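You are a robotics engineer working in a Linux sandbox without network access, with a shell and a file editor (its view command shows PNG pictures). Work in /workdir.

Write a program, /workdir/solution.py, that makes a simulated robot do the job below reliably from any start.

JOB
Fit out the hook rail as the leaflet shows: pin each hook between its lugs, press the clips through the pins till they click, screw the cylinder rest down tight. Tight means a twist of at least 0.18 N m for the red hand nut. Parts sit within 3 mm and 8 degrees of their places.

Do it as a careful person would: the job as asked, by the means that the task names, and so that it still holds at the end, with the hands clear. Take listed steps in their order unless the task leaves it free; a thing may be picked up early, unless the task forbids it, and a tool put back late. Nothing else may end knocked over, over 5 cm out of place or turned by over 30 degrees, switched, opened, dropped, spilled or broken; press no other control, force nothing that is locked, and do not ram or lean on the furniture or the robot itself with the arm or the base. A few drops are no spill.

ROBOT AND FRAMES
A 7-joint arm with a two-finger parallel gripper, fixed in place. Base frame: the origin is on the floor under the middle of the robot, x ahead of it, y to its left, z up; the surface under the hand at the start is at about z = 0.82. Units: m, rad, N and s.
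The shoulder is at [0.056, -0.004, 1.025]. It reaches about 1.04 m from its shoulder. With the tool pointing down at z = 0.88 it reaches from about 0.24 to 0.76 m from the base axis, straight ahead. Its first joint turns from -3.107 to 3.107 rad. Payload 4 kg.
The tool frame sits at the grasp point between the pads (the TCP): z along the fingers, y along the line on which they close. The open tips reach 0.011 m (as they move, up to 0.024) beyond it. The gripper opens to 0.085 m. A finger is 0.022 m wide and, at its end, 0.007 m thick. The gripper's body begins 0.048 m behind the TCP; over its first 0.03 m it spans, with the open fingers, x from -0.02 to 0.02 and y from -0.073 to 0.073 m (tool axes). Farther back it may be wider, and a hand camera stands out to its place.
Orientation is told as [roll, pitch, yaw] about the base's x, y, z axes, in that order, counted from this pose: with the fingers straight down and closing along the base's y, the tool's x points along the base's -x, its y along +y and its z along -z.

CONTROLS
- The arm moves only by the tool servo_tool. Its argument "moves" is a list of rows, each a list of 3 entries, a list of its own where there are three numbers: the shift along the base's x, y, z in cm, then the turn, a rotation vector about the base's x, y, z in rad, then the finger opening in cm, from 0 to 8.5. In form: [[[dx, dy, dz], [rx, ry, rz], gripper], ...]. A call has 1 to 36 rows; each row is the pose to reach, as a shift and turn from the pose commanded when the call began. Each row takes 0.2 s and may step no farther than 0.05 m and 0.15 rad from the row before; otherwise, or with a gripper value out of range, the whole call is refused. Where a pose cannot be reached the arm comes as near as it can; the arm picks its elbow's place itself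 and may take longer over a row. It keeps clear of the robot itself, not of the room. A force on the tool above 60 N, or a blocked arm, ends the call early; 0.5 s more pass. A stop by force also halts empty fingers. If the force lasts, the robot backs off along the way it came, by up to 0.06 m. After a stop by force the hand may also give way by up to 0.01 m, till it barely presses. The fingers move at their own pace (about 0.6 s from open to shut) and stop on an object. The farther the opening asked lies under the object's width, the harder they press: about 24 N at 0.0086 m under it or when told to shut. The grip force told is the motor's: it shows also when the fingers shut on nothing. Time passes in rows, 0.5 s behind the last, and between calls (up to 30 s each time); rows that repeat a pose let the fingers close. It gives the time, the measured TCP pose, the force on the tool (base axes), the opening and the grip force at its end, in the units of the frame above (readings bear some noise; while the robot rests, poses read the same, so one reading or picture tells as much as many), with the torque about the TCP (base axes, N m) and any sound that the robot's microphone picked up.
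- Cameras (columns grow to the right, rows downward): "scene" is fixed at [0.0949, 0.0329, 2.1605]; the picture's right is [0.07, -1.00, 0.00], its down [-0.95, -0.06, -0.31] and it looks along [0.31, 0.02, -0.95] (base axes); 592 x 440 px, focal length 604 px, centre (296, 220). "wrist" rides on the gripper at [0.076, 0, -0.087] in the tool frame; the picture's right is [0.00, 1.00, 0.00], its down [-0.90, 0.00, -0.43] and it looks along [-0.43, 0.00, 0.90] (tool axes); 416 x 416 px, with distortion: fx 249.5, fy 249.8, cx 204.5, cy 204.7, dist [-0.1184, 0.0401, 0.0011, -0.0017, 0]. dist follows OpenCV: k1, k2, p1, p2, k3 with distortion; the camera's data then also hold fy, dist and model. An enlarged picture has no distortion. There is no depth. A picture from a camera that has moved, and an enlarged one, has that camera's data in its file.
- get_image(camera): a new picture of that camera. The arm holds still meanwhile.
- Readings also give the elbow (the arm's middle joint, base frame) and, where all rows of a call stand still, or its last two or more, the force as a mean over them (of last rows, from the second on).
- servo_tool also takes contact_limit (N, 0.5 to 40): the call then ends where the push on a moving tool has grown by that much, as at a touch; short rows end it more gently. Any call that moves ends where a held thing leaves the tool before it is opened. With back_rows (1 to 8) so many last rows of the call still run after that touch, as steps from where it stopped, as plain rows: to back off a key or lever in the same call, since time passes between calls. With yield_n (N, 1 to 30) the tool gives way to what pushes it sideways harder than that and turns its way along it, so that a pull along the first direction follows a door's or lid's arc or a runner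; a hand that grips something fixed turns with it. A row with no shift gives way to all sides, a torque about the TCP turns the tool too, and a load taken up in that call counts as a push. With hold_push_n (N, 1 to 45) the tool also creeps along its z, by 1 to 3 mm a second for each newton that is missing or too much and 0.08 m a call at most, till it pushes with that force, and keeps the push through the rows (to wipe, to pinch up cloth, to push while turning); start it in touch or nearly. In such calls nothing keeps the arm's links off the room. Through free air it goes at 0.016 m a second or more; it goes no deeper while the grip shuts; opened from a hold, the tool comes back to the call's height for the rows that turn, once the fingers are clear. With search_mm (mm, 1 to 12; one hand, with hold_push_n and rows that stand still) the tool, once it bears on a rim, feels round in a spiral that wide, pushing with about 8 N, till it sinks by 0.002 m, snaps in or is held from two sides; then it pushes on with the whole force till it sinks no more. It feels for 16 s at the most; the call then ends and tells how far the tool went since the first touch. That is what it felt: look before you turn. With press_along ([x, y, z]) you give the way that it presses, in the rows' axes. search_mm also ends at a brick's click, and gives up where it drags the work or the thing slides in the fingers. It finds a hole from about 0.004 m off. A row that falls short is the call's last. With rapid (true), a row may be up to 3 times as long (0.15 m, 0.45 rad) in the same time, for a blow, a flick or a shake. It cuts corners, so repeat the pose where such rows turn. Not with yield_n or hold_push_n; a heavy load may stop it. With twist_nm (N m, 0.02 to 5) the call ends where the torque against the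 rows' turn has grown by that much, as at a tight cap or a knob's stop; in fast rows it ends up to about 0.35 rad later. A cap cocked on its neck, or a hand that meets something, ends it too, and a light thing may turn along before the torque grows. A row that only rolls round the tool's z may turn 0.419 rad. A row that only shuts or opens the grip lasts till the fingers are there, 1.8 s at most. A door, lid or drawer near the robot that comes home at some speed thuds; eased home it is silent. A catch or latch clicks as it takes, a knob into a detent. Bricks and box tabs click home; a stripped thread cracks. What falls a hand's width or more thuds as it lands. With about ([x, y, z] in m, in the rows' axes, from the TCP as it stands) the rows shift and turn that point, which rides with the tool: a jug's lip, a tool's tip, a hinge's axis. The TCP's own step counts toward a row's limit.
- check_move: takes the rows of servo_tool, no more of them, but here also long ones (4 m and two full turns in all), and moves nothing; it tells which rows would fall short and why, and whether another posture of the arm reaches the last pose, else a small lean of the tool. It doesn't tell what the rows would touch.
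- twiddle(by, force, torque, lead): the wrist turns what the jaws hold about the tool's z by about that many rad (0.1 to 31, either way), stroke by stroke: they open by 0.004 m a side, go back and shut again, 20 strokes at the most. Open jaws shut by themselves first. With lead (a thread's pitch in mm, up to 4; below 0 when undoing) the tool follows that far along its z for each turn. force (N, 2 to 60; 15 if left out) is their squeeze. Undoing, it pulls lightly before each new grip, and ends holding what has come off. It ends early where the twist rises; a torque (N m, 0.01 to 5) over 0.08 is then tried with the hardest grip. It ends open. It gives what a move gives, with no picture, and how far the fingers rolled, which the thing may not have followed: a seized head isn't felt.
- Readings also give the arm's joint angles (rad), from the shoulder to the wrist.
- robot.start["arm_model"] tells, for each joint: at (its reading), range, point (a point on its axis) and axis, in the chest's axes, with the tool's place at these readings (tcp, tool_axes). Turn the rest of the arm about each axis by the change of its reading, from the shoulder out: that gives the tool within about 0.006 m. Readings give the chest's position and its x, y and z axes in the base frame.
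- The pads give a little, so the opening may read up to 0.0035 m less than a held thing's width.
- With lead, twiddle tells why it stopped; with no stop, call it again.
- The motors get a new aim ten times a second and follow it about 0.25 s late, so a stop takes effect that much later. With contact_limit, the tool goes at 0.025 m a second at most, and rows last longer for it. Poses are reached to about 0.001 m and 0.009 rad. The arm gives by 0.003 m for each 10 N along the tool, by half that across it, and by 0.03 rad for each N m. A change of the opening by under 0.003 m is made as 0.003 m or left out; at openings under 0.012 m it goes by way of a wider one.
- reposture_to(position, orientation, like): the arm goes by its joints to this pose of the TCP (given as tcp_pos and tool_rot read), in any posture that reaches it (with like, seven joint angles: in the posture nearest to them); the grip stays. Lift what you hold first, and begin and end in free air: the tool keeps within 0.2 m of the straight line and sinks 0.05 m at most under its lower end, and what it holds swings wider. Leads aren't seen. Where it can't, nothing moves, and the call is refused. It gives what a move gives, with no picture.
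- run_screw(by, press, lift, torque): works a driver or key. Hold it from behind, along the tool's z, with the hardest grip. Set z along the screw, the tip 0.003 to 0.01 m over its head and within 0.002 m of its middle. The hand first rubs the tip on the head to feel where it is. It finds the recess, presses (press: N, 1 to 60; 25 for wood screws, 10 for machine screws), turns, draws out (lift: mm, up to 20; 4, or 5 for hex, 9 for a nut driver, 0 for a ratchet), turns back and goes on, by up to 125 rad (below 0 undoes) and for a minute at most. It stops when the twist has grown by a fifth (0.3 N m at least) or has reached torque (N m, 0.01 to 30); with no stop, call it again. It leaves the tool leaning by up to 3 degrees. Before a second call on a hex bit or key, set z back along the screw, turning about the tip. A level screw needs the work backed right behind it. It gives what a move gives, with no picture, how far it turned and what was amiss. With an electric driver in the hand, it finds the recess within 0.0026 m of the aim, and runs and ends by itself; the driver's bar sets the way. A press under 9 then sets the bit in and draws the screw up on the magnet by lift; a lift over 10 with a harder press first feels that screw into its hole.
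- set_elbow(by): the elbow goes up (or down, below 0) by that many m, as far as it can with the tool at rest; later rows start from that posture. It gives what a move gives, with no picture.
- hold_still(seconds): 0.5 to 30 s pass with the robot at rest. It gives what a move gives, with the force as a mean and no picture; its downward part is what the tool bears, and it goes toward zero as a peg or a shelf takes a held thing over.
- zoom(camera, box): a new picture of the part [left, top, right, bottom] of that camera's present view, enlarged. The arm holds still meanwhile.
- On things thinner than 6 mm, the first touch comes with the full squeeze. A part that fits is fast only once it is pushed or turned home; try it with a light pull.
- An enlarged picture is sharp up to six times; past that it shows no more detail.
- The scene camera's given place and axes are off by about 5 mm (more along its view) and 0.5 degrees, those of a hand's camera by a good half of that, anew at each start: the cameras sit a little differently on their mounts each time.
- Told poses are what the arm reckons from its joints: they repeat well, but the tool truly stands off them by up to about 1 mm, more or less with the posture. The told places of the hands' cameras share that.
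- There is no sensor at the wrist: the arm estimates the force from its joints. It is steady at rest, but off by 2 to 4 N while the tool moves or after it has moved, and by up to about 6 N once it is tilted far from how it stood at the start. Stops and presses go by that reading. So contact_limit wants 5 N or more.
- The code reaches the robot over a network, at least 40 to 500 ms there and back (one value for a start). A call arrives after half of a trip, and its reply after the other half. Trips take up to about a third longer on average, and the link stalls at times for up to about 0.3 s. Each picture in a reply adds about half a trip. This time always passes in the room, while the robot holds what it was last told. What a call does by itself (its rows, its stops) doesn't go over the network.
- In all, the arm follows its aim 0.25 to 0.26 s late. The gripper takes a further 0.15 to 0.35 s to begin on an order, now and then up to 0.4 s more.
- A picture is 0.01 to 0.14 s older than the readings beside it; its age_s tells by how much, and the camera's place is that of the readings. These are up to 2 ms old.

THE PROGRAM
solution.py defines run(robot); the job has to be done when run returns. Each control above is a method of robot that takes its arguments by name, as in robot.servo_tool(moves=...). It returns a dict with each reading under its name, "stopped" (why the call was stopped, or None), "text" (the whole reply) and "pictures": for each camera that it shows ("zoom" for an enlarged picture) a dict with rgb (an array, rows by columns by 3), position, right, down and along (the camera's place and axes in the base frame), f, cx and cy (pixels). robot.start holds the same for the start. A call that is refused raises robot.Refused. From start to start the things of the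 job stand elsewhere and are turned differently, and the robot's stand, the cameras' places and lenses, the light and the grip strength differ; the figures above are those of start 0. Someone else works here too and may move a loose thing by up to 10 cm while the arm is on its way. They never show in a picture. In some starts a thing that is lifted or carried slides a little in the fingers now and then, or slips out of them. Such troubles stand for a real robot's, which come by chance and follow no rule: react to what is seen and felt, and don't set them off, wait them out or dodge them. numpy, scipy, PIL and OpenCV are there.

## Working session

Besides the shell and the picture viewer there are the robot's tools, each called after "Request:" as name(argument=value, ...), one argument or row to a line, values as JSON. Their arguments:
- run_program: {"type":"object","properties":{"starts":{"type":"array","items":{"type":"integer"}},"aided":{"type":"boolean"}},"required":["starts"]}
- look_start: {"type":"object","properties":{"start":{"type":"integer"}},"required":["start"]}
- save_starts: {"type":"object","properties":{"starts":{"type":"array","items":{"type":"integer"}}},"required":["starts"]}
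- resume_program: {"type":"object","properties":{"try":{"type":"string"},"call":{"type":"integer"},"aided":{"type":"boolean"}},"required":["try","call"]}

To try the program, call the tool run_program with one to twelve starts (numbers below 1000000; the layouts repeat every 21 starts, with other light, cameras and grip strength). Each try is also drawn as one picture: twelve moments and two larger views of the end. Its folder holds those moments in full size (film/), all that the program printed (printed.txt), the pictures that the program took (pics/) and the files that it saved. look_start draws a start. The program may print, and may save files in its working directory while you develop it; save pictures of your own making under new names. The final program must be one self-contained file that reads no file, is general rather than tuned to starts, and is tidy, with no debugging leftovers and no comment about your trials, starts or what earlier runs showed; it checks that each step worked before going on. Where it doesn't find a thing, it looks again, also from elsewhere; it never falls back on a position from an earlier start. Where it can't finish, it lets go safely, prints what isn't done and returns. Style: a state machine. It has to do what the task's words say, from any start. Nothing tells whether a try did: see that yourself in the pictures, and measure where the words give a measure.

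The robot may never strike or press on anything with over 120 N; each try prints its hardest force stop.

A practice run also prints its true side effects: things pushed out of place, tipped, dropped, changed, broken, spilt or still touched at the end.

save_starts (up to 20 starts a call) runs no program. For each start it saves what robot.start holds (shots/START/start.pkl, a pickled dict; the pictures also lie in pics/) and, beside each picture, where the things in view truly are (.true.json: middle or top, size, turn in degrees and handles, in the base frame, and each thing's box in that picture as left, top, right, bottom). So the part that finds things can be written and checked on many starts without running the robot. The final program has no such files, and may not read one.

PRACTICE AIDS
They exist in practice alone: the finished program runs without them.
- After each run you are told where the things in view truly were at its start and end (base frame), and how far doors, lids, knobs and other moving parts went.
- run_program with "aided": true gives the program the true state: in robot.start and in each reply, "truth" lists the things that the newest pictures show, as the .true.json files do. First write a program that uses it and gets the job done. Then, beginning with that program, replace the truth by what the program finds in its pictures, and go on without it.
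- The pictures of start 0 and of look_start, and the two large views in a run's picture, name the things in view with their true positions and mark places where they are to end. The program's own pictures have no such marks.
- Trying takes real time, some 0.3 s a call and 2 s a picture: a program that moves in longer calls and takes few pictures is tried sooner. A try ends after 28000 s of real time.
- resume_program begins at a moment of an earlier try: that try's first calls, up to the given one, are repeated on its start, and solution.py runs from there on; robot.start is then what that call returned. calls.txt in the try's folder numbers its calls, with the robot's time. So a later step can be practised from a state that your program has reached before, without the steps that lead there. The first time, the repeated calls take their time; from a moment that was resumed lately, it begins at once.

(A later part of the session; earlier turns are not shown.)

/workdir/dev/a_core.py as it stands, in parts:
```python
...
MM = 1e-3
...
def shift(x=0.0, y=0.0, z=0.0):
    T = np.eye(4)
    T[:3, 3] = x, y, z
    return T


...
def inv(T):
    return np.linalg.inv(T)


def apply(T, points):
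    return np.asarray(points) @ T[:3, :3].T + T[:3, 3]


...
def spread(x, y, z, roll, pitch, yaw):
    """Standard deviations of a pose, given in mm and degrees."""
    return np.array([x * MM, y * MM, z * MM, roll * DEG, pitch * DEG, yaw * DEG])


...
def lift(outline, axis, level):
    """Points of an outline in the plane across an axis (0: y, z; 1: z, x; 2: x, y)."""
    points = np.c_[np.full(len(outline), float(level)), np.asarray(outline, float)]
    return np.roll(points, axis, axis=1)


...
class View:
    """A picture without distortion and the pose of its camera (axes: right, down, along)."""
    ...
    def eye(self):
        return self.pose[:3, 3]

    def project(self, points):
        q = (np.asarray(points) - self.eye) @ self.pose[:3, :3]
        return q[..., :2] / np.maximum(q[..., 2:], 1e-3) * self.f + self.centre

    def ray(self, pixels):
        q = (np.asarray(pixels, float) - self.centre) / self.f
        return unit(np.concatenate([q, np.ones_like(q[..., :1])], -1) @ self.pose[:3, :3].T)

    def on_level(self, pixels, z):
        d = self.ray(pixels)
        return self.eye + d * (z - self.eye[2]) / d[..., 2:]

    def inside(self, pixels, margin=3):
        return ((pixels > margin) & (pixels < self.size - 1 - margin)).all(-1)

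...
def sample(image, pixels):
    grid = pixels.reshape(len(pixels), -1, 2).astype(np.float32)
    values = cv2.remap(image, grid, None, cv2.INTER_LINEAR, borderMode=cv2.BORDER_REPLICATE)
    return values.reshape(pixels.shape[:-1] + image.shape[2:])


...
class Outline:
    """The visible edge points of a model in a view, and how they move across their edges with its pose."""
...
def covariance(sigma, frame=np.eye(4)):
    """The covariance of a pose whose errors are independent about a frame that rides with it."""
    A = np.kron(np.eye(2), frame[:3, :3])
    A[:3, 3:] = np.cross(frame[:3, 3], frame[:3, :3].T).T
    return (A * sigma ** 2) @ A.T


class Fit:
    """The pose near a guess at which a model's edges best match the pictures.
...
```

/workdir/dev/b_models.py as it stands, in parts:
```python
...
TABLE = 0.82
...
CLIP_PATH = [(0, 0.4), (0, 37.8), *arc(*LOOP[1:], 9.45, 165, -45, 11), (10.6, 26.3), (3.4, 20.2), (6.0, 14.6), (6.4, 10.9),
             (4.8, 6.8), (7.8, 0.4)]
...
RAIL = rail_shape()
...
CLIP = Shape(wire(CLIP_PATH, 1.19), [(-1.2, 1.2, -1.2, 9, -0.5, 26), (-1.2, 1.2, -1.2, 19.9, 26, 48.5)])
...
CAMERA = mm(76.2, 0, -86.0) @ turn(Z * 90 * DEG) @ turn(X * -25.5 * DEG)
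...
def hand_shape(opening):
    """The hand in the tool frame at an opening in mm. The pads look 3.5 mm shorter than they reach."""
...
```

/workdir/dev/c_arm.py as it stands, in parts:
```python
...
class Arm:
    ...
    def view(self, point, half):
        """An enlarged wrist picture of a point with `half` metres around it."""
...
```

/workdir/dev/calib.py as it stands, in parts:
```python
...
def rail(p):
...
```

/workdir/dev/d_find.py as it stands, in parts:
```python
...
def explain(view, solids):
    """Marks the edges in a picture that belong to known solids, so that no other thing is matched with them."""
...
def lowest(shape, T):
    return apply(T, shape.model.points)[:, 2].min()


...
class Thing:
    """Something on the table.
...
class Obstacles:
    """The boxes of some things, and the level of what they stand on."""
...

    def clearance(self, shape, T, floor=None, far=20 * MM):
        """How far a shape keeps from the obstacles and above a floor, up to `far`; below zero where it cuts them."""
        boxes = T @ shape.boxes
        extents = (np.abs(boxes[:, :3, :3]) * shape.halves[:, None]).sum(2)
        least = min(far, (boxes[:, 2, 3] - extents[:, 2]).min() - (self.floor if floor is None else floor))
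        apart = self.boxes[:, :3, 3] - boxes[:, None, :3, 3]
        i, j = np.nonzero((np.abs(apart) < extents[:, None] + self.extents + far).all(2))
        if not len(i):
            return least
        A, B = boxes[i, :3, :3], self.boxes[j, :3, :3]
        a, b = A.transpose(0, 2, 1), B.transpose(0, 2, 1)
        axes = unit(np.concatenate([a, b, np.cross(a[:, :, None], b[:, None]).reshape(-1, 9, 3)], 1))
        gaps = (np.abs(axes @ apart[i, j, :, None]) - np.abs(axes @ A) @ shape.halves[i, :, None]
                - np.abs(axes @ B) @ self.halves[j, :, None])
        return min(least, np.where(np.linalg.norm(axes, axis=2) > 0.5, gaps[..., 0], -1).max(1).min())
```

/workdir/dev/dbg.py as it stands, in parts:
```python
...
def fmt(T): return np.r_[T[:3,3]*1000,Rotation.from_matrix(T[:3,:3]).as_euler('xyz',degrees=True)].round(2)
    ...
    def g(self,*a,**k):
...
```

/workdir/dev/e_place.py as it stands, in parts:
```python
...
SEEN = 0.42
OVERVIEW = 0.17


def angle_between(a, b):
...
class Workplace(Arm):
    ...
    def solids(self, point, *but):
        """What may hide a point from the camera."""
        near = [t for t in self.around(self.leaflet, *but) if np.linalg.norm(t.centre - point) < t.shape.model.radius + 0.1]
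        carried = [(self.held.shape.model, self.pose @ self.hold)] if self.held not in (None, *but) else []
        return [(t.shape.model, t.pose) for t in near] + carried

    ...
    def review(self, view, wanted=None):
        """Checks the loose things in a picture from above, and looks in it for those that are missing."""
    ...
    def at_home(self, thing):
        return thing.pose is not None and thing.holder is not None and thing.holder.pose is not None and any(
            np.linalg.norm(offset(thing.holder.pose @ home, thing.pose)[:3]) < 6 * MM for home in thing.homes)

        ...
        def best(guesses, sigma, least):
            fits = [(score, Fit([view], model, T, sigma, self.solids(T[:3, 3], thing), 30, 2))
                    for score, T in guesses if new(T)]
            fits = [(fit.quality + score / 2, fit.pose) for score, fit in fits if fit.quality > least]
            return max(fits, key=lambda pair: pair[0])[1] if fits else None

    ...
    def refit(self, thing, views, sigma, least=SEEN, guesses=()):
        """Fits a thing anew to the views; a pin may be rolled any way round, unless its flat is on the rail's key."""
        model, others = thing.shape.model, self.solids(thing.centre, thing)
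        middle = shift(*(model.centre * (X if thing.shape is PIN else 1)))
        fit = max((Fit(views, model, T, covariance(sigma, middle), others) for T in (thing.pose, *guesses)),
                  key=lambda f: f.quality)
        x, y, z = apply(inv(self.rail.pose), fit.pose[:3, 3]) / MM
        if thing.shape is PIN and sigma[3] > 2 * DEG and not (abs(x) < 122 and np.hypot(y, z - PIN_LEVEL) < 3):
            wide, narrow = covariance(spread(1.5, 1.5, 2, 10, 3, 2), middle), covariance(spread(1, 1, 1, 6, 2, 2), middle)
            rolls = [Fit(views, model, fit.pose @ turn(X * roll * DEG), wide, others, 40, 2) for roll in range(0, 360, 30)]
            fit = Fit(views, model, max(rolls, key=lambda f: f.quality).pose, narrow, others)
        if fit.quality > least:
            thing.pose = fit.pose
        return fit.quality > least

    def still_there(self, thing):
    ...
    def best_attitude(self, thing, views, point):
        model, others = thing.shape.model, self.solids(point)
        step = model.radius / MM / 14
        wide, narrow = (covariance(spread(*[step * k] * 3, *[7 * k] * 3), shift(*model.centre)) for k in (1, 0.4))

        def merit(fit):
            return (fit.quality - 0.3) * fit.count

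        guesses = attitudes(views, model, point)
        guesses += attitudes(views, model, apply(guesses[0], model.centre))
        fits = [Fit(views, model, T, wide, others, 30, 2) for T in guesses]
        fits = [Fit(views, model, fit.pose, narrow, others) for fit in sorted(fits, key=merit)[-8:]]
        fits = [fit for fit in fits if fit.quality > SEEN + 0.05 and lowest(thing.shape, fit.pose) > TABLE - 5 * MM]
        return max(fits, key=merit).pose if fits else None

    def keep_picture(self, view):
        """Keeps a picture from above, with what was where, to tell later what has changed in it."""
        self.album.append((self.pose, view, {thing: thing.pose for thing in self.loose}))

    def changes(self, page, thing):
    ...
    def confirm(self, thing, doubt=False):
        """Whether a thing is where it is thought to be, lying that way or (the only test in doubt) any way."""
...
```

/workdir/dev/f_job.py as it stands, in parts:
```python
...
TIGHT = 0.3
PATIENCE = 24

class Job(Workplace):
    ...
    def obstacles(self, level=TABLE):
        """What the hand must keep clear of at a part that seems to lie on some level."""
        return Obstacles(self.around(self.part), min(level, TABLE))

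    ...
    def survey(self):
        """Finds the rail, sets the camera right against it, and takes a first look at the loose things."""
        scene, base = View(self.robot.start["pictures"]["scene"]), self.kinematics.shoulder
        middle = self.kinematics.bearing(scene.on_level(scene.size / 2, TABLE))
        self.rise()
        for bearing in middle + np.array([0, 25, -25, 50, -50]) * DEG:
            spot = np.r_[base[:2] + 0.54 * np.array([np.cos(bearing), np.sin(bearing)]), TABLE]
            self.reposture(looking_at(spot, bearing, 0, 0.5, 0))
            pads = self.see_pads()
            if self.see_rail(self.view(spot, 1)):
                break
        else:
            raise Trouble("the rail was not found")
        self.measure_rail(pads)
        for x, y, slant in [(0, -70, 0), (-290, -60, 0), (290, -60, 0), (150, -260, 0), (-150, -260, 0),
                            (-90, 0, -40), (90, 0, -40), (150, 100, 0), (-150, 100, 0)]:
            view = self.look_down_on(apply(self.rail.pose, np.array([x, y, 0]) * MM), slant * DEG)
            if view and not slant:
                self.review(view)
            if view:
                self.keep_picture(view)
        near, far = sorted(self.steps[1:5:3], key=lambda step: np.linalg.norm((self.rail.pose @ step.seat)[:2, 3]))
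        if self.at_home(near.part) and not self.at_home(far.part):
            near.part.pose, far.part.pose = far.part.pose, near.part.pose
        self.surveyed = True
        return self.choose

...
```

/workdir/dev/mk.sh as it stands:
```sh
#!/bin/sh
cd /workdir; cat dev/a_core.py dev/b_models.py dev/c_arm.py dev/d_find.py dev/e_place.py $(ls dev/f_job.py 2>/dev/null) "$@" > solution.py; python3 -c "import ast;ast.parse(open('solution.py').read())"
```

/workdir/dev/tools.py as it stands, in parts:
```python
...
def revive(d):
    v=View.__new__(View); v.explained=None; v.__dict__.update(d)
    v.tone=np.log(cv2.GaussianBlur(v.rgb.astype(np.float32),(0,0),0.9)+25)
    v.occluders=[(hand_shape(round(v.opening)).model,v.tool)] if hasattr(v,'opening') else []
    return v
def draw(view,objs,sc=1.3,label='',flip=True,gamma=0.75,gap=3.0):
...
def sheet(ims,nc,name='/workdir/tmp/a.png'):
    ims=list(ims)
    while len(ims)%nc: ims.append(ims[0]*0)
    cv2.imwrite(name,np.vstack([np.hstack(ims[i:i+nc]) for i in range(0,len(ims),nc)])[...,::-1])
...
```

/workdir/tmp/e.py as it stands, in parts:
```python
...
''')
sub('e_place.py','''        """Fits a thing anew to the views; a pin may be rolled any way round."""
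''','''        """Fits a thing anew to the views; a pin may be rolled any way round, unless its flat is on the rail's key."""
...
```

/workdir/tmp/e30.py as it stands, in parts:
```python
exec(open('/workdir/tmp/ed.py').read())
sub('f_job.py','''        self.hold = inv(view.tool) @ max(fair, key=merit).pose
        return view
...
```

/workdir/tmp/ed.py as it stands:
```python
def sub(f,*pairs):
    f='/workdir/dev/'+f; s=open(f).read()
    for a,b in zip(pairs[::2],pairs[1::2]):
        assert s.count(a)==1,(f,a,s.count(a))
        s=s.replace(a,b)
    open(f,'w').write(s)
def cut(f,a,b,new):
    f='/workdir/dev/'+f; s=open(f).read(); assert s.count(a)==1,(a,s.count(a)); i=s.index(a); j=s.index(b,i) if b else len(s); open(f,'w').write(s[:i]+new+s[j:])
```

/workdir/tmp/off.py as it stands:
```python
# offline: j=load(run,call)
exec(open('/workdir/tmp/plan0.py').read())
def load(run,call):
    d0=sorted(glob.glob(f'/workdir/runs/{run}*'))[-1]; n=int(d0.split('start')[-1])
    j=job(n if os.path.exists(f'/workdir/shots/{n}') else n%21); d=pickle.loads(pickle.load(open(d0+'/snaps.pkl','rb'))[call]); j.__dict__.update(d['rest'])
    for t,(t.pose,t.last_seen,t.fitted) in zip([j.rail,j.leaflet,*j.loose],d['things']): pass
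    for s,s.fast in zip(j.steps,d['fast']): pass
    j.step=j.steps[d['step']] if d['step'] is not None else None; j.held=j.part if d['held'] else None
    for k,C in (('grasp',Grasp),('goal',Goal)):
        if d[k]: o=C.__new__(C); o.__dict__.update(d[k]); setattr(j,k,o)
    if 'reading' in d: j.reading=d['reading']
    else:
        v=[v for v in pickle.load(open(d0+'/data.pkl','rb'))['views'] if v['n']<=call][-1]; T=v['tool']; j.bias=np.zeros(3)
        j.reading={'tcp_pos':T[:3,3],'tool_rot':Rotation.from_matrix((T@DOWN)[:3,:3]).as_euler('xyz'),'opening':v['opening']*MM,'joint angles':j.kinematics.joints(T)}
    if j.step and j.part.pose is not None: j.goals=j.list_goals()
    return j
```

```bash
cd /workdir; sed -n '728,800p' runs/061_start20/calls.txt | tr '\n' ';'; echo; cat runs/061_start20/printed.txt; cat runs/061_start20/pics/766_zoom.json; cat dev/tools.py tmp/plan0.py; wc -l runs/*/calls.txt | sort -n | tail -6
```

```text
728 1681.4 s zoom;729 1684.6 s servo_tool;730 1684.9 s zoom;731 1688.6 s servo_tool;732 1688.9 s zoom;733 1691.7 s servo_tool;734 1695.8 s servo_tool;735 1698.5 s servo_tool;736 1702.4 s servo_tool;737 1704.9 s servo_tool;738 1706.2 s servo_tool;739 1712.2 s servo_tool;740 1713.5 s servo_tool;741 1715.1 s servo_tool;742 1717.4 s servo_tool;743 1721.4 s servo_tool;744 1723.3 s servo_tool;745 1725.7 s servo_tool;746 1725.9 s zoom;747 1728.2 s servo_tool;748 1728.6 s zoom;749 1730.5 s servo_tool;750 1730.8 s zoom;751 1735.7 s servo_tool;752 1736.0 s zoom;753 1738.7 s servo_tool;754 1739.0 s zoom;755 1740.6 s servo_tool;756 1742.7 s servo_tool;757 1746.7 s servo_tool;758 1751.0 s servo_tool;759 1753.2 s servo_tool;760 1754.5 s servo_tool;761 1754.7 s zoom;762 1761.6 s servo_tool;763 1761.9 s zoom;764 1763.5 s set_elbow;765 1764.8 s servo_tool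;766 1768.8 s servo_tool;767 1770.2 s servo_tool;768 1770.4 s zoom;769 1773.7 s servo_tool;770 1773.9 s zoom;771 1777.6 s servo_tool;772 1777.8 s zoom;773 1782.1 s servo_tool;774 1782.5 s zoom;775 1786.8 s servo_tool;776 1789.8 s servo_tool;777 1790.0 s zoom;778 1791.6 s servo_tool;779 1795.6 s servo_tool;780 1796.9 s servo_tool;781 1797.2 s zoom;782 1800.4 s servo_tool;783 1800.7 s zoom;784 1804.4 s servo_tool;785 1804.6 s zoom;786 1808.9 s servo_tool;787 1809.1 s zoom;788 1813.4 s servo_tool;789 1816.4 s servo_tool;790 1816.7 s zoom;791 1818.2 s servo_tool;792 1822.2 s servo_tool;793 1823.6 s servo_tool;794 1823.8 s zoom;795 1827.0 s servo_tool;796 1827.3 s zoom;797 1831.0 s servo_tool;798 1831.3 s zoom;799 1835.1 s servo_tool;800 1835.4 s zoom;
Trouble: the arm stopped (stopped in row 6: the held thing left the tool).
Trouble: the arm stopped (stopped in row 4: the held thing left the tool).
Trouble: the arm stopped (stopped in row 4: the held thing left the tool).
Trouble: the arm stopped (stopped in row 4: the held thing left the tool).
Trouble: the arm stopped (stopped in row 8: the held thing left the tool).
Trouble: the arm stopped (stopped in row 5: the held thing left the tool).
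Trouble: there is no way to take the left clip.
Trouble: there is no way to take the left clip.
Trouble: there is no way to take the left clip.
Trouble: there is no way to take the left clip.
Not done: left clip, hose hook, right pin, right clip, cylinder rest, hand nut.
{"position": [0.4559, 0.4996, 1.1211], "right": [0.7101, -0.7041, 0.0041], "down": [-0.5766, -0.5782, 0.5773], "along": [-0.404, -0.4122, -0.8166], "f": 1477.4, "cx": 218.6, "cy": 444.2, "age_s": 0.029}import pickle,glob,json,os,sys,time,warnings
warnings.filterwarnings("ignore",message="Gimbal")
for f in ('a_core','b_models','c_arm','d_find','e_place','f_job'):
    if os.path.exists(f'/workdir/dev/{f}.py'): exec(compile(open(f'/workdir/dev/{f}.py').read(),f,'exec'))
np.set_printoptions(precision=2,suppress=True,linewidth=170)
U=spread(1,1,1,1,1,1)
def revive(d):
    v=View.__new__(View); v.explained=None; v.__dict__.update(d)
    v.tone=np.log(cv2.GaussianBlur(v.rgb.astype(np.float32),(0,0),0.9)+25)
    v.occluders=[(hand_shape(round(v.opening)).model,v.tool)] if hasattr(v,'opening') else []
    return v
def draw(view,objs,sc=1.3,label='',flip=True,gamma=0.75,gap=3.0):
    im=cv2.resize((255*(view.rgb/255.)**gamma).astype(np.uint8),None,fx=sc,fy=sc,interpolation=cv2.INTER_CUBIC)
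    cols=[(0,255,0),(255,0,255),(0,255,255),(255,0,0),(0,0,255),(255,255,0)]
    for k,(m,T) in enumerate(objs):
        o=Outline(view,m,T,[x for j,x in enumerate(objs) if j!=k],gap=gap)
        for p in (o.pixels+.5)*sc-.5: cv2.circle(im,tuple(int(round(x*16)) for x in p),int(8*max(sc*.7,1)),cols[k%6],-1,cv2.LINE_AA,4)
    if flip: im=np.ascontiguousarray(im[::-1,::-1])
    cv2.putText(im,label,(3,14),0,0.5,(0,255,0),1)
    return im
def sheet(ims,nc,name='/workdir/tmp/a.png'):
    ims=list(ims)
    while len(ims)%nc: ims.append(ims[0]*0)
    cv2.imwrite(name,np.vstack([np.hstack(ims[i:i+nc]) for i in range(0,len(ims),nc)])[...,::-1])
def fmt(T): return np.r_[T[:3,3]*1000,Rotation.from_matrix(T[:3,:3]).as_euler('xyz',degrees=True)]
exec(open('/workdir/dev/tools.py').read())
class R: pass
def job(n):
    r=R(); r.start=pickle.load(open(f'/workdir/shots/{n}/start.pkl','rb')); return Job(r)
def P(x,y,z,a,b,c):
    T=mm(x,y,z); T[:3,:3]=Rotation.from_euler('xyz',(a,b,c),degrees=True).as_matrix(); return T
_gi=Grasp.__init__
def _g(self,*a,**k): _gi(self,*a,**k); self.args=[np.round(x,1).tolist() for x in a]+list(k.items())
Grasp.__init__=_g
   1214 runs/054_start16/calls.txt
   1244 runs/031_start8/calls.txt
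   1406 runs/055_start16/calls.txt
   1415 runs/031_start3/calls.txt
  43598 runs/027_start5/calls.txt
  94809 total
```

```bash
cd /workdir; ls runs/061_start20/pics | tail -40 | grep png | tr '\n' ' '; cat > tmp/o20.py <<'E'
exec(open('/workdir/tmp/off.py').read())
S=pickle.load(open('/workdir/runs/062_start20/snaps.pkl','rb'))
k=[k for k in S if (d:=pickle.loads(S[k]))['step']==2][0]
j=load('062_start20',k)
def pv(n,opening=85):
    d=json.load(open(f'/workdir/runs/061_start20/pics/{n:03d}_zoom.json')); d['rgb']=cv2.imread(f'/workdir/runs/061_start20/pics/{n:03d}_zoom.png')[...,::-1]
    v=View(d,j.mount); v.tool=v.told@inv(CAMERA); v.occluders=[(hand_shape(opening).model,v.tool)]; v.n=n; v.target=v.on_level(v.size/2,TABLE); return v
def meet(vs):
    A=sum(np.eye(3)-np.outer(r,r) for v in vs for r in [v.ray(v.size/2)]); b=sum((np.eye(3)-np.outer(r,r))@v.eye for v in vs for r in [v.ray(v.size/2)]); return np.linalg.solve(A,b)
E
cat > tmp/t13.py <<'E'
exec(open('/workdir/tmp/o20.py').read())
clip=j.clips[0]; clip.pose=None
vs=[pv(n) for n in (753,755,763)]; p=meet(vs); print(p)
for v in vs: explain(v,j.solids(p))
T=j.best_attitude(clip,vs,p); print(T if T is None else fmt(inv(j.rail.pose)@T))
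ims=[]
if T is not None:
    o=j.solids(p); f=Fit(vs,CLIP.model,T,spread(.3,.3,.3,.5,.5,.5),o); print(f.quality,f.count)
    ws=[pv(766),pv(768)]; g=Fit(ws,CLIP.model,T,covariance(spread(3,3,4,3,4,4),shift(*CLIP.model.centre)),o); print(g.quality,g.count)
    ims=[draw(v,[(CLIP.model,T)],1) for v in vs]+[draw(v,[(CLIP.model,g.pose)],1) for v in ws]
ims+=[draw(pv(738),[],1)]
sheet(ims,3)
E
timeout 300 python3 tmp/t13.py
```

```text
812_zoom.png 814_zoom.png 816_zoom.png 818_zoom.png 825_zoom.png 827_zoom.png 833_zoom.png 835_zoom.png 837_zoom.png 839_zoom.png 842_zoom.png 846_zoom.png 848_zoom.png 850_zoom.png 852_zoom.png 855_zoom.png 859_zoom.png 861_zoom.png 863_zoom.png 865_zoom.png Traceback (most recent call last):
  File "/workdir/tmp/t13.py", line 1, in <module>
    exec(open('/workdir/tmp/o20.py').read())
    ~~~~^^^^^^^^^^^^^^^^^^^^^^^^^^^^^^^^^^^^
  File "<string>", line 4, in <module>
  File "<string>", line 5, in load
  File "<string>", line 4, in job
FileNotFoundError: [Errno 2] No such file or directory: '/workdir/shots/20/start.pkl'
```

View /workdir/tmp/a.png

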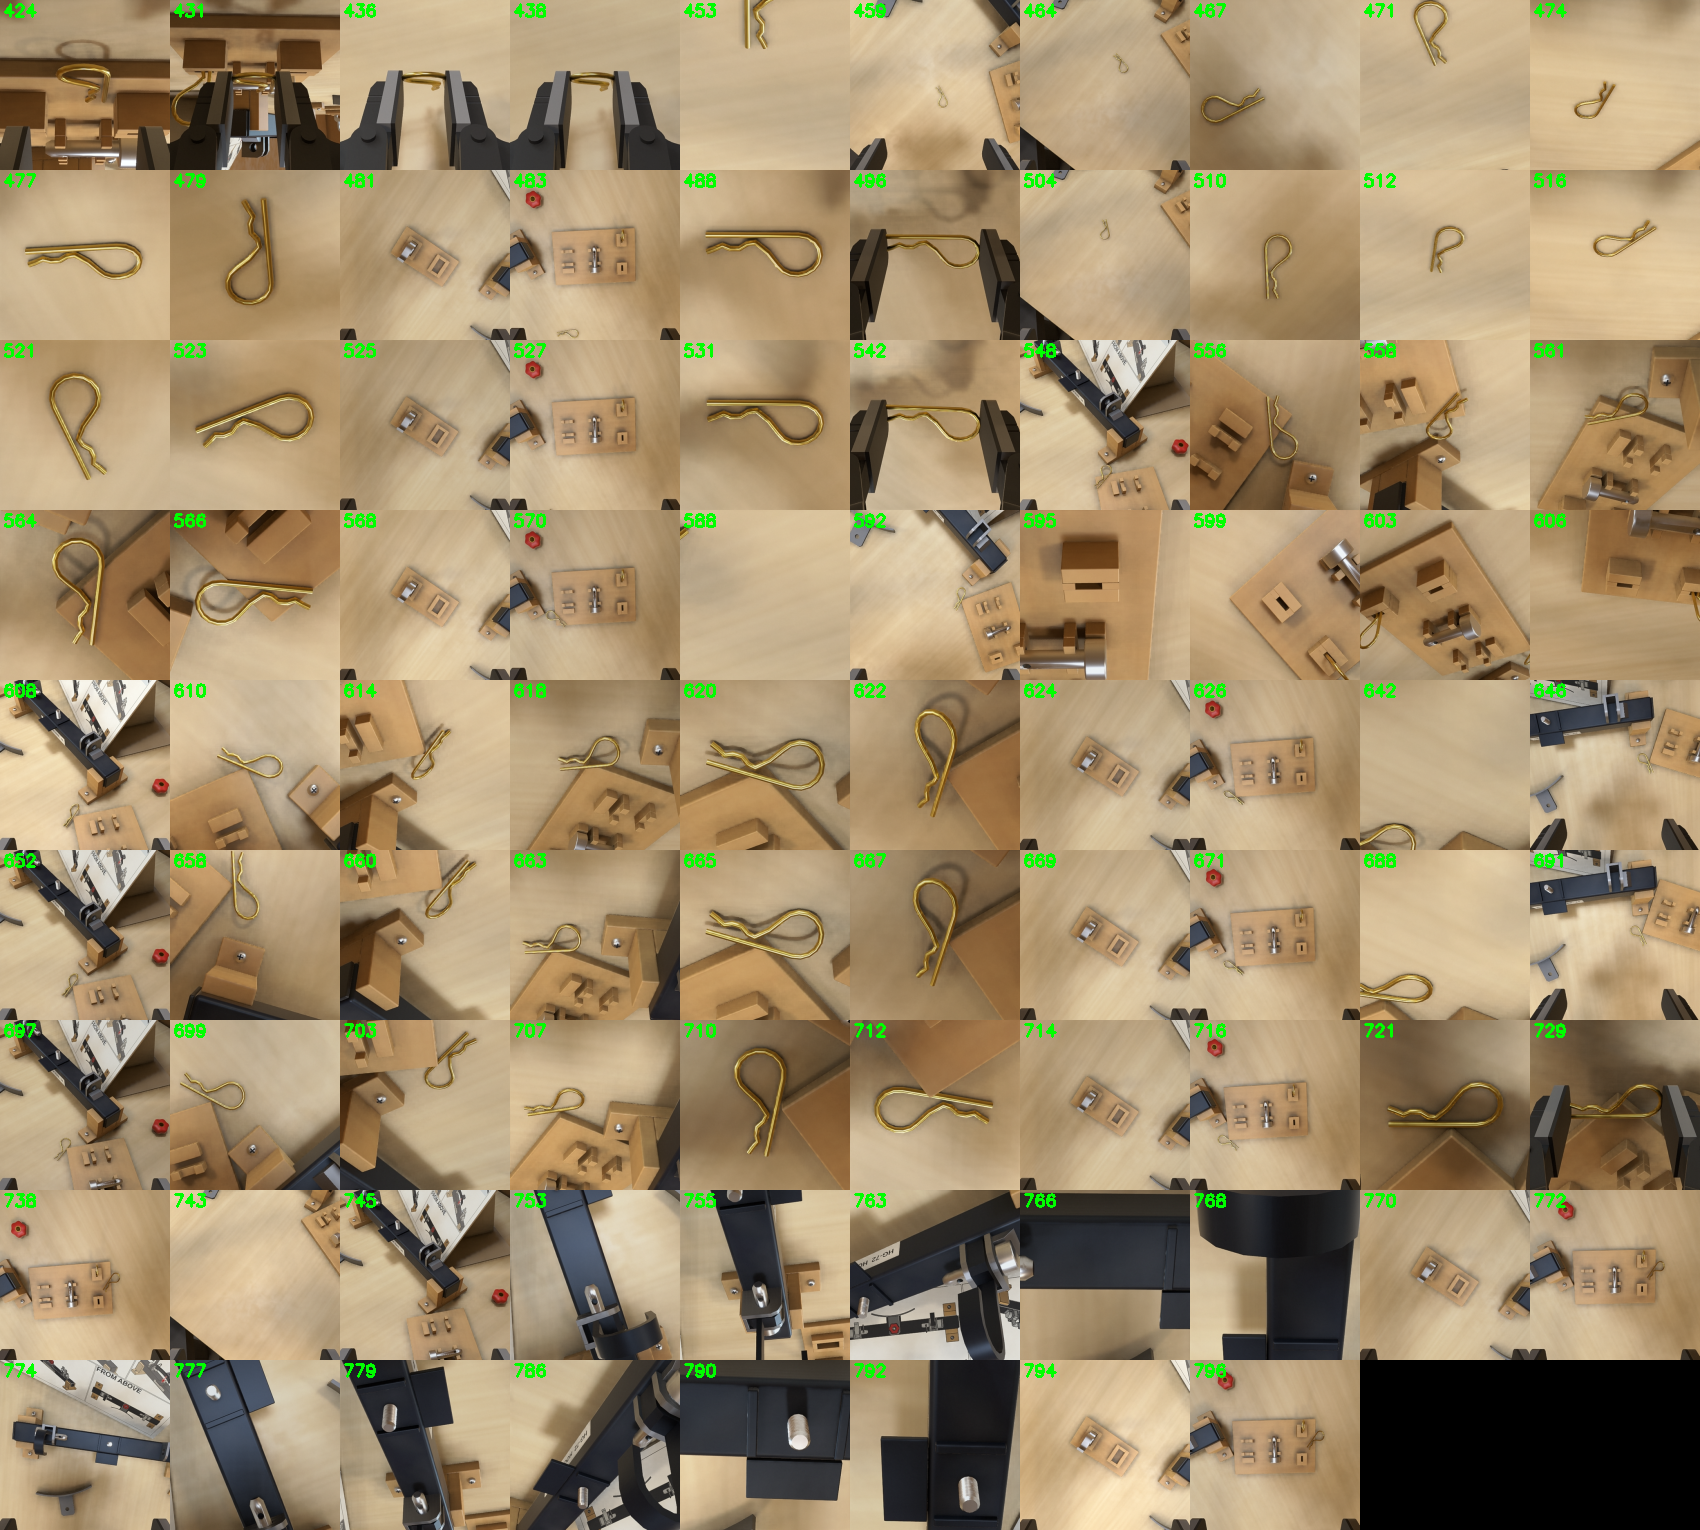

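Request:
save_starts(
  starts=[20],
)

```text
shots/20: start.pkl, pics/000_scene.true.json, pics/000_wrist.true.json
```

```bash
cd /workdir; timeout 300 python3 tmp/t13.py
```

```text
[0.36 0.44 0.89]
None
```

```bash
cd /workdir; cat > tmp/t14.py <<'E'
exec(open('/workdir/tmp/o20.py').read())
clip=j.clips[0]; clip.pose=None
vs=[pv(n) for n in (753,755,763)]; ws=[pv(766),pv(768)]; p=meet(ws); print(apply(inv(j.rail.pose),p)/MM, apply(inv(j.rail.pose),meet(vs))/MM, apply(inv(j.rail.pose),meet([pv(790),pv(792)]))/MM)
ims=[]
for vs,ws in (((753,755,763),(766,768)),((777,779,786),(790,792))):
  vs=[pv(n) for n in vs]; ws=[pv(n) for n in ws]
  for p in (meet(ws),(meet(ws)+meet(vs))/2):
    for v in vs: explain(v,j.solids(p))
    T=j.best_attitude(clip,vs,p); print(T if T is None else fmt(inv(j.rail.pose)@T))
    if T is not None:
        o=j.solids(p); f=Fit(vs,CLIP.model,T,spread(.3,.3,.3,.5,.5,.5),o); print(f.quality,f.count,[(len(Outline(v,CLIP.model,T,o)),len(Outline(v,CLIP.model,T))) for v in vs])
        g=Fit(ws,CLIP.model,T,covariance(spread(3,3,4,3,4,4),shift(*CLIP.model.centre)),o); print(g.quality,g.count)
        ims+=[draw(v,[(CLIP.model,T)],.8) for v in vs]+[draw(v,[(CLIP.model,g.pose)],.8) for v in ws]
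if ims: sheet(ims,5)
E
timeout 300 python3 tmp/t14.py
cat > tmp/t15.py <<'E'
exec(open('/workdir/dev/tools.py').read())
path=lift(CLIP_PATH,0,0)*MM; path=np.vstack([path[:-1]+(path[1:]-path[:-1])*t for t in (0.17,.5,.83)])
for r in sorted(glob.glob('/workdir/runs/05[679]*')+glob.glob('/workdir/runs/062*')):
    D=pickle.load(open(r+'/data.pkl','rb')); V={v['n']:v for v in D['views']}; out=[]; seen=set()
    for f in D['fits'][::-1]:
        if f[1]=='CLIP' and len(f[0])==2 and f[4]>.5 and f[0][0] not in seen:
            seen.add(f[0][0])
            for n in f[0]:
                v=revive(V[n]); px=v.project(apply(f[3],path)); px=px[v.inside(px)&(path[:,2]>.02)]; t=sample(v.tone,px[:,None])[:,0]
                out.append([np.median(t[:,0]-t[:,1]),np.median(t[:,1]-t[:,2])])
    v=revive(D['views'][2]); t=v.tone.reshape(-1,3); out=np.array(out)
    print(r[-11:],len(out),'clip R-G',out[:,0].min().round(2),out[:,0].max().round(2),'G-B',out[:,1].min().round(2),np.median(out[:,1]).round(2),out[:,1].max().round(2),'| table',np.median(t[:,0]-t[:,1]).round(2),np.median(t[:,1]-t[:,2]).round(2))
E
timeout 250 python3 tmp/t15.py
```

```text
[-45.26 -13.59  56.41] [-69.59  -5.56  74.22] [-12.89 -14.6   56.1 ]
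[-10.66 -16.23  66.07 -90.24 -15.7   89.93]
0.5113192200660706 220 [(41, 150), (86, 151), (64, 182)]
0.9751802086830139 66
[-69.12 -17.79  65.51 -90.29 -33.7   89.91]
0.583803117275238 228 [(74, 199), (72, 190), (82, 143)]
0.9709440469741821 19
[  9.25 -15.48  60.33 -81.5  -13.58  89.73]
0.5063802003860474 70 [(25, 172), (23, 145), (23, 140)]
0.9368161559104919 30
[  2.94 -16.73  64.75 -92.29  -7.51  88.55]
0.5722139477729797 51 [(17, 146), (16, 140), (21, 169)]
0.9591271281242371 55
056_start22 8 clip R-G 0.22 0.3 G-B 0.67 0.71 0.75 | table 0.14 0.21
056_start23 8 clip R-G 0.27 0.37 G-B 0.72 0.75 0.83 | table 0.17 0.23
056_start24 14 clip R-G 0.22 0.34 G-B 0.59 0.74 0.88 | table 0.14 0.21
056_start26 14 clip R-G 0.16 0.31 G-B 0.3 0.66 0.73 | table 0.15 0.2
056_start27 8 clip R-G 0.22 0.32 G-B 0.67 0.72 0.76 | table 0.13 0.2
056_start28 12 clip R-G 0.18 0.32 G-B 0.63 0.65 0.78 | table 0.12 0.18
057_start29 8 clip R-G 0.2 0.32 G-B 0.64 0.7 0.79 | table 0.11 0.18
057_start31 10 clip R-G 0.21 0.3 G-B 0.65 0.66 0.73 | table 0.12 0.18
057_start32 8 clip R-G 0.21 0.29 G-B 0.62 0.65 0.72 | table 0.12 0.15
057_start33 16 clip R-G 0.19 0.35 G-B 0.56 0.64 0.79 | table 0.16 0.16
057_start34 8 clip R-G 0.22 0.3 G-B 0.7 0.75 0.81 | table 0.12 0.22
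057_start35 16 clip R-G 0.13 0.33 G-B 0.54 0.7 0.81 | table 0.12 0.18
059_start36 12 clip R-G 0.18 0.37 G-B 0.19 0.73 0.82 | table 0.18 0.25
059_start37 8 clip R-G 0.2 0.3 G-B 0.65 0.72 0.8 | table 0.12 0.18
059_start38 14 clip R-G 0.16 0.34 G-B 0.46 0.65 0.78 | table 0.14 0.19
059_start39 8 clip R-G 0.25 0.35 G-B 0.71 0.77 0.82 | table 0.17 0.25
059_start40 8 clip R-G 0.19 0.28 G-B 0.62 0.65 0.72 | table 0.1 0.16
059_start42 8 clip R-G 0.27 0.35 G-B 0.7 0.71 0.78 | table 0.18 0.24
062_start20 14 clip R-G 0.16 0.32 G-B 0.55 0.7 0.87 | table 0.12 0.19
```

```bash
cd /workdir; cat > tmp/e31.py <<'E'
exec(open('/workdir/tmp/ed.py').read())
sub('d_find.py','''    def clearance(self, shape, T, floor=None, far=20 * MM):''','''    def bury(self, points, depth):
        """Which of the points lie deeper than `depth` inside the obstacles."""
        local = np.einsum("pni,nij->pnj", points[:, None] - self.boxes[:, :3, 3], self.boxes[:, :3, :3])
        return (np.abs(local) < self.halves - depth).all(2).any(1)

    def clearance(self, shape, T, floor=None, far=20 * MM):''')
sub('e_place.py','''        if fit.quality > least:
            thing.pose = fit.pose
        return fit.quality > least
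''','''        seen = fit.quality > least and self.plausible(thing, fit.pose, views)
        if seen:
            thing.pose = fit.pose
        return seen

    def plausible(self, thing, T, views):
        """Whether edges that match a thing can be its own: it is not sunk in the rail, and a clip shows its yellow."""
        if Obstacles([self.rail]).bury(apply(T, thing.shape.model.points), 2.2 * MM).mean() > 0.15:
            return False
        if thing.shape is not CLIP:
            return True
        path = apply(T, lift(CLIP_PATH, 0, 0) * MM)
        tones = np.vstack([sample(view.tone, view.project(path))[:, 0] for view in views])
        return (tones[:, 1] - tones[:, 2] > YELLOW).mean() > 0.2
''','''        fits = [fit for fit in fits if fit.quality > SEEN + 0.05 and lowest(thing.shape, fit.pose) > TABLE - 5 * MM]
''','''        fits = [fit for fit in fits if fit.quality > SEEN + 0.05 and lowest(thing.shape, fit.pose) > TABLE - 5 * MM
                and self.plausible(thing, fit.pose, views)]
''','''OVERVIEW = 0.17
''','''OVERVIEW = 0.17
YELLOW = 0.45    # the least log ratio of green to blue on the wire of a clip
''','''        self.album.append((self.pose, view, {thing: thing.pose for thing in self.loose}))
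''','''        self.album = [page for page in self.album if np.linalg.norm(page[1].target - view.target) > 40 * MM]
        self.album.append((self.pose, view, {thing: thing.pose for thing in self.loose}))
''','''            if view:
                self.review(view)
            if thing.pose is not None and self.confirm(thing, doubt):
''','''            if view:
                self.review(view)
            if view and self.at_home(thing) and thing.last_seen is None:
                self.keep_picture(view)
            if thing.pose is not None and self.confirm(thing, doubt):
''')
sub('f_job.py','PATIENCE = 24','PATIENCE = 48')
E
python3 tmp/e31.py; grep -n "def sample" -A4 dev/a_core.py; timeout 200 python3 tmp/t14.py
cat > tmp/t16.py <<'E'
exec(open('/workdir/tmp/off.py').read())
for r in sorted(glob.glob('/workdir/runs/05[2-9]*')+glob.glob('/workdir/runs/062*')):
    if not os.path.exists(r+'/data.pkl'): continue
    D=pickle.load(open(r+'/data.pkl','rb')); V={v['n']:v for v in D['views']}; S=pickle.load(open(r+'/snaps.pkl','rb')); rail=pickle.loads(S[max(S)])['things'][0][0]
    ob=Obstacles([Thing('',RAIL,pose=rail)]); best={}; cnt={}
    for f in D['fits']:
        if f[1] in ('CLIP','PIN','NUT','REST','HOSE_HOOK','CYLINDER_HOOK') and f[4]>SEEN-.05:
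            key=(tuple(f[0]),f[1]); cnt[key]=cnt.get(key,0)+1
            if key not in best or f[4]>best[key][4]: best[key]=f
    out=[]; sh=[]
    for key,f in best.items():
        if any(n not in V for n in f[0]) or V[f[0][0]]['f']<700: continue
        b=ob.bury(apply(f[3],globals()[f[1]].model.points),2.2*MM).mean(); y=1
        if f[1]=='CLIP':
            path=apply(f[3],lift(CLIP_PATH,0,0)*MM); t=np.vstack([sample(v.tone,v.project(path))[:,0] for n in f[0] for v in [revive(V[n])]]); y=(t[:,1]-t[:,2]>YELLOW).mean(); sh.append(y)
        if b>0.02 or y<.4: out.append((f[1],f[0],round(f[4],2),round(float(b),2),round(float(y),2)))
    print(r[-11:],len(best),'median yellow',np.round(np.median(sh),2) if sh else None,out)
E
timeout 350 python3 tmp/t16.py
```

```text
238:def sample(image, pixels):
239-    grid = pixels.reshape(len(pixels), -1, 2).astype(np.float32)
240-    values = cv2.remap(image, grid, None, cv2.INTER_LINEAR, borderMode=cv2.BORDER_REPLICATE)
241-    return values.reshape(pixels.shape[:-1] + image.shape[2:])
242-
[-45.26 -13.59  56.41] [-69.59  -5.56  74.22] [-12.89 -14.6   56.1 ]
None
None
None
None
052_start16 239 median yellow 0.0 [('CLIP', [254], 0.73, 0.0, 0.0), ('CLIP', [254, 256], 0.69, 0.0, 0.0), ('CLIP', [260], 0.63, 0.0, 0.0), ('CLIP', [287], 0.87, 0.11, 0.0), ('CLIP', [287, 294], 0.48, 0.0, 0.0), ('CLIP', [318], 0.7, 0.0, 0.0), ('CLIP', [318, 321], 0.63, 0.0, 0.0), ('CLIP', [327], 0.69, 0.0, 0.0), ('CLIP', [348], 0.66, 0.0, 0.0), ('CLIP', [348, 351], 0.66, 0.0, 0.0), ('CLIP', [380, 387, 395], 0.58, 0.0, 0.0), ('CLIP', [397], 0.87, 0.0, 0.0), ('CLIP', [397, 400], 0.73, 0.0, 0.0), ('CLIP', [538], 0.73, 0.0, 0.0), ('CLIP', [538, 540], 0.7, 0.0, 0.0), ('CLIP', [544], 0.67, 0.0, 0.0), ('CLIP', [558, 565, 568], 0.7, 0.0, 0.0), ('CLIP', [570], 0.77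, 0.0, 0.0), ('CLIP', [570, 572], 0.72, 0.0, 0.0), ('CLIP', [616, 625, 628], 0.7, 0.0, 0.0), ('CLIP', [631], 0.75, 0.0, 0.0), ('CLIP', [631, 636], 0.7, 0.0, 0.0), ('CLIP', [655, 663, 668], 0.73, 0.0, 0.0), ('CLIP', [672], 0.7, 0.0, 0.0), ('CLIP', [672, 678], 0.73, 0.0, 0.0), ('CLIP', [701], 0.41, 0.0, 0.0), ('CLIP', [701, 706], 0.7, 0.0, 0.0), ('CLIP', [710], 0.62, 0.0, 0.0), ('CLIP', [735, 737, 742], 0.72, 0.0, 0.0), ('CLIP', [749], 0.79, 0.0, 0.0), ('CLIP', [749, 755], 0.76, 0.0, 0.0), ('CLIP', [767], 0.65, 0.0, 0.0), ('CLIP', [791], 0.7, 0.0, 0.0), ('CLIP', [791, 793], 0.66, 0.0, 0.0), ('CLIP', [797], 0.65, 0.0, 0.0), ('CLIP', [822], 0.69, 0.0, 0.0), ('CLIP', [822, 824], 0.7, 0.0, 0.0), ('CLIP', [827], 0.65, 0.0, 0.0), ('CLIP', [852, 859, 862], 0.81, 0.0, 0.0), ('CLIP', [864], 0.79, 0.0, 0.0), ('CLIP', [864, 870], 0.78, 0.0, 0.0), ('CLIP', [881], 0.78, 0.0, 0.0), ('CLIP', [920, 922, 925], 0.69, 0.0, 0.0), ('CLIP', [933], 0.81, 0.0, 0.0), ('CLIP', [933, 935], 0.77, 0.0, 0.0), ('CLIP', [947], 0.73, 0.0, 0.0), ('CLIP', [962, 966, 972], 0.71, 0.0, 0.0), ('CLIP', [974], 0.75, 0.0, 0.0), ('CLIP', [974, 976], 0.68, 0.0, 0.0), ('CLIP', [988], 0.77, 0.0, 0.0), ('CLIP', [1010], 0.72, 0.0, 0.0), ('CLIP', [1010, 1012], 0.66, 0.0, 0.0), ('CLIP', [1020], 0.66, 0.0, 0.0), ('CLIP', [1043], 0.78, 0.0, 0.0), ('CLIP', [1043, 1046], 0.72, 0.0, 0.0), ('CLIP', [1049], 0.71, 0.0, 0.0), ('CLIP', [1065], 0.75, 0.0, 0.0), ('CLIP', [1065, 1067], 0.74, 0.0, 0.0), ('CLIP', [1091], 0.76, 0.0, 0.0), ('CLIP', [1091, 1094], 0.72, 0.0, 0.0), ('CLIP', [1097], 0.74, 0.0, 0.0), ('CLIP', [1114], 0.76, 0.0, 0.0), ('CLIP', [1114, 1116], 0.74, 0.0, 0.0), ('CLIP', [1135], 0.77, 0.0, 0.0), ('CLIP', [1135, 1138], 0.73, 0.0, 0.0)]
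052_start18 144 median yellow 0.0 [('CLIP', [153], 0.76, 0.0, 0.0), ('CLIP', [153, 155], 0.8, 0.0, 0.0), ('CLIP', [159], 0.7, 0.0, 0.0), ('CLIP', [175, 183, 185], 0.72, 0.86, 0.0), ('CLIP', [195, 197, 204], 0.78, 0.0, 0.0), ('CLIP', [206], 0.71, 0.0, 0.0), ('CLIP', [206, 208], 0.74, 0.0, 0.0), ('CLIP', [228], 0.76, 0.0, 0.0), ('CLIP', [228, 230], 0.75, 0.0, 0.0), ('CLIP', [249], 0.82, 0.0, 0.0), ('CLIP', [249, 251], 0.77, 0.0, 0.0), ('CLIP', [256], 0.61, 0.0, 0.0), ('CLIP', [281], 0.68, 0.0, 0.0), ('CLIP', [281, 283], 0.67, 0.0, 0.0), ('CLIP', [289], 0.82, 0.0, 0.0), ('CLIP', [293], 0.8, 0.0, 0.0), ('CLIP', [311], 0.78, 0.0, 0.0), ('CLIP', [311, 318], 0.74, 0.0, 0.0), ('CLIP', [322], 0.75, 0.0, 0.0), ('CLIP', [340], 0.88, 0.01, 0.0), ('CLIP', [340, 347], 0.74, 0.0, 0.0), ('CLIP', [551], 0.76, 0.0, 0.0), ('CLIP', [551, 553], 0.8, 0.0, 0.0), ('CLIP', [556], 0.7, 0.0, 0.0), ('CLIP', [584], 0.82, 0.0, 0.0), ('CLIP', [584, 587], 0.68, 0.0, 0.0), ('CLIP', [611], 0.88, 0.0, 0.0), ('CLIP', [611, 618], 0.76, 0.0, 0.0), ('CLIP', [621], 0.71, 0.0, 0.0), ('CLIP', [638], 0.83, 0.0, 0.0), ('CLIP', [638, 641], 0.72, 0.0, 0.0), ('CLIP', [664], 0.84, 0.0, 0.0), ('CLIP', [664, 667], 0.72, 0.0, 0.0), ('CLIP', [670], 0.71, 0.0, 0.0), ('CLIP', [690], 0.83, 0.0, 0.0), ('CLIP', [690, 693], 0.7, 0.0, 0.0), ('CLIP', [716], 0.8, 0.01, 0.0), ('CLIP', [716, 719], 0.59, 0.0, 0.0), ('CLIP', [723], 0.67, 0.0, 0.0), ('CLIP', [728], 0.82, 0.0, 0.0), ('CLIP', [728, 731], 0.7, 0.0, 0.0)]
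052_start19 74 median yellow 0.0 [('CLIP', [138], 0.78, 0.0, 0.0), ('CLIP', [138, 140], 0.76, 0.0, 0.0), ('CLIP', [144], 0.75, 0.0, 0.0), ('CLIP', [174], 0.81, 0.0, 0.0), ('CLIP', [174, 181], 0.74, 0.0, 0.0), ('CLIP', [267], 0.79, 0.0, 0.0), ('CLIP', [267, 269], 0.75, 0.0, 0.0), ('CLIP', [272], 0.75, 0.0, 0.0), ('CLIP', [299], 0.74, 0.0, 0.0), ('CLIP', [299, 302], 0.69, 0.0, 0.0)]
052_start21 73 median yellow 0.0 [('CLIP', [133], 0.76, 0.0, 0.0), ('CLIP', [133, 135], 0.79, 0.0, 0.0), ('CLIP', [139], 0.7, 0.0, 0.0), ('CLIP', [170], 0.78, 0.09, 0.0), ('CLIP', [170, 173], 0.71, 0.0, 0.0), ('CLIP', [243], 0.78, 0.0, 0.0), ('CLIP', [243, 245], 0.76, 0.0, 0.0), ('CLIP', [248], 0.69, 0.0, 0.0), ('CLIP', [276], 0.74, 0.02, 0.0), ('CLIP', [276, 279], 0.64, 0.0, 0.0)]
052_start25 111 median yellow 0.0 [('CLIP', [183], 0.73, 0.0, 0.0), ('CLIP', [183, 185], 0.68, 0.0, 0.0), ('CLIP', [189], 0.69, 0.0, 0.0), ('CLIP', [215], 0.76, 0.0, 0.0), ('CLIP', [215, 222], 0.66, 0.0, 0.0), ('CLIP', [303], 0.73, 0.0, 0.0), ('CLIP', [303, 305], 0.7, 0.0, 0.0), ('CLIP', [309], 0.63, 0.0, 0.0), ('CLIP', [336], 0.79, 0.09, 0.0), ('CLIP', [336, 343], 0.71, 0.0, 0.0), ('CLIP', [494], 0.59, 0.0, 0.0), ('CLIP', [501], 0.63, 0.0, 0.0)]
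052_start30 82 median yellow 0.0 [('CLIP', [133], 0.77, 0.0, 0.0), ('CLIP', [133, 135], 0.75, 0.0, 0.0), ('CLIP', [139], 0.7, 0.0, 0.0), ('CLIP', [166], 0.72, 0.0, 0.0), ('CLIP', [166, 168], 0.7, 0.0, 0.0), ('CLIP', [295], 0.76, 0.0, 0.0), ('CLIP', [295, 297], 0.75, 0.0, 0.0), ('CLIP', [300], 0.7, 0.0, 0.0), ('CLIP', [325], 0.79, 0.11, 0.0), ('CLIP', [325, 328], 0.62, 0.0, 0.0)]
Traceback (most recent call last):
  File "/workdir/tmp/t16.py", line 4, in <module>
    D=pickle.load(open(r+'/data.pkl','rb')); V={v['n']:v for v in D['views']}; S=pickle.load(open(r+'/snaps.pkl','rb')); rail=pickle.loads(S[max(S)])['things'][0][0]
                                                                                             ~~~~^^^^^^^^^^^^^^^^^^^^^
FileNotFoundError: [Errno 2] No such file or directory: '/workdir/runs/053_start16/snaps.pkl'
```

```bash
cd /workdir; cat > tmp/e32.py <<'E'
exec(open('/workdir/tmp/ed.py').read())
sub('e_place.py','view.project(path))[:, 0] for','view.project(path)) for','2.2 * MM).mean() > 0.15','2.2 * MM).mean() > 0.35')
E
python3 tmp/e32.py; sed -i "s/v.project(path))\[:,0\]/v.project(path))/; s/if not os.path.exists(r+'\/data.pkl')/if not os.path.exists(r+'\/snaps.pkl')/; s/b>0.02 or y<.4/b>0.14 or y<.35/" tmp/t16.py; timeout 350 python3 tmp/t16.py | cut -c1-700; timeout 200 python3 tmp/t14.py
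```

```text
052_start16 239 median yellow 0.89 []
052_start18 144 median yellow 0.84 [('CLIP', [175, 183, 185], 0.72, 0.86, 0.0)]
052_start19 74 median yellow 0.79 []
052_start21 73 median yellow 0.79 []
052_start25 111 median yellow 0.84 [('CLIP', [494], 0.59, 0.0, 0.26), ('CLIP', [501], 0.63, 0.0, 0.32)]
052_start30 82 median yellow 0.79 []
054_start16 61 median yellow 0.95 []
056_start22 88 median yellow 0.82 []
056_start23 79 median yellow 0.89 []
056_start24 123 median yellow 0.84 [('CLIP', [366], 0.81, 0.16, 0.95), ('CLIP', [600], 0.63, 0.0, 0.16), ('CLIP', [607], 0.67, 0.0, 0.16)]
056_start26 102 median yellow 0.79 []
056_start27 79 median yellow 0.79 []
056_start28 130 median yellow 0.74 [('CLIP', [114], 0.68, 0.0, 0.21), ('CLIP', [318], 0.41, 0.0, 0.16)]
057_start29 106 median yellow 0.79 []
057_start31 88 median yellow 0.82 []
057_start32 80 median yellow 0.79 []
057_start33 157 median yellow 0.84 [('CLIP', [365], 0.55, 0.0, 0.16)]
057_start34 95 median yellow 0.79 []
057_start35 125 median yellow 0.85 [('CLIP', [105], 0.7, 0.0, 0.32), ('CLIP', [277], 0.51, 0.0, 0.32), ('CLIP', [292], 0.67, 0.0, 0.26)]
058_start33 11 median yellow 0.63 [('CLIP', [335], 0.38, 0.0, 0.21), ('CLIP', [352], 0.49, 0.0, 0.26)]
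059_start36 81 median yellow 0.89 [('CLIP', [312], 0.42, 0.0, 0.32), ('CLIP', [317], 0.4, 0.0, 0.32)]
059_start37 89 median yellow 0.8 []
059_start38 130 median yellow 0.79 []
059_start39 113 median yellow 0.89 []
059_start40 91 median yellow 0.79 []
059_start42 82 median yellow 0.84 []
062_start20 89 median yellow 0.83 []
[-45.26 -13.59  56.41] [-69.59  -5.56  74.22] [-12.89 -14.6   56.1 ]
None
None
None
None
```

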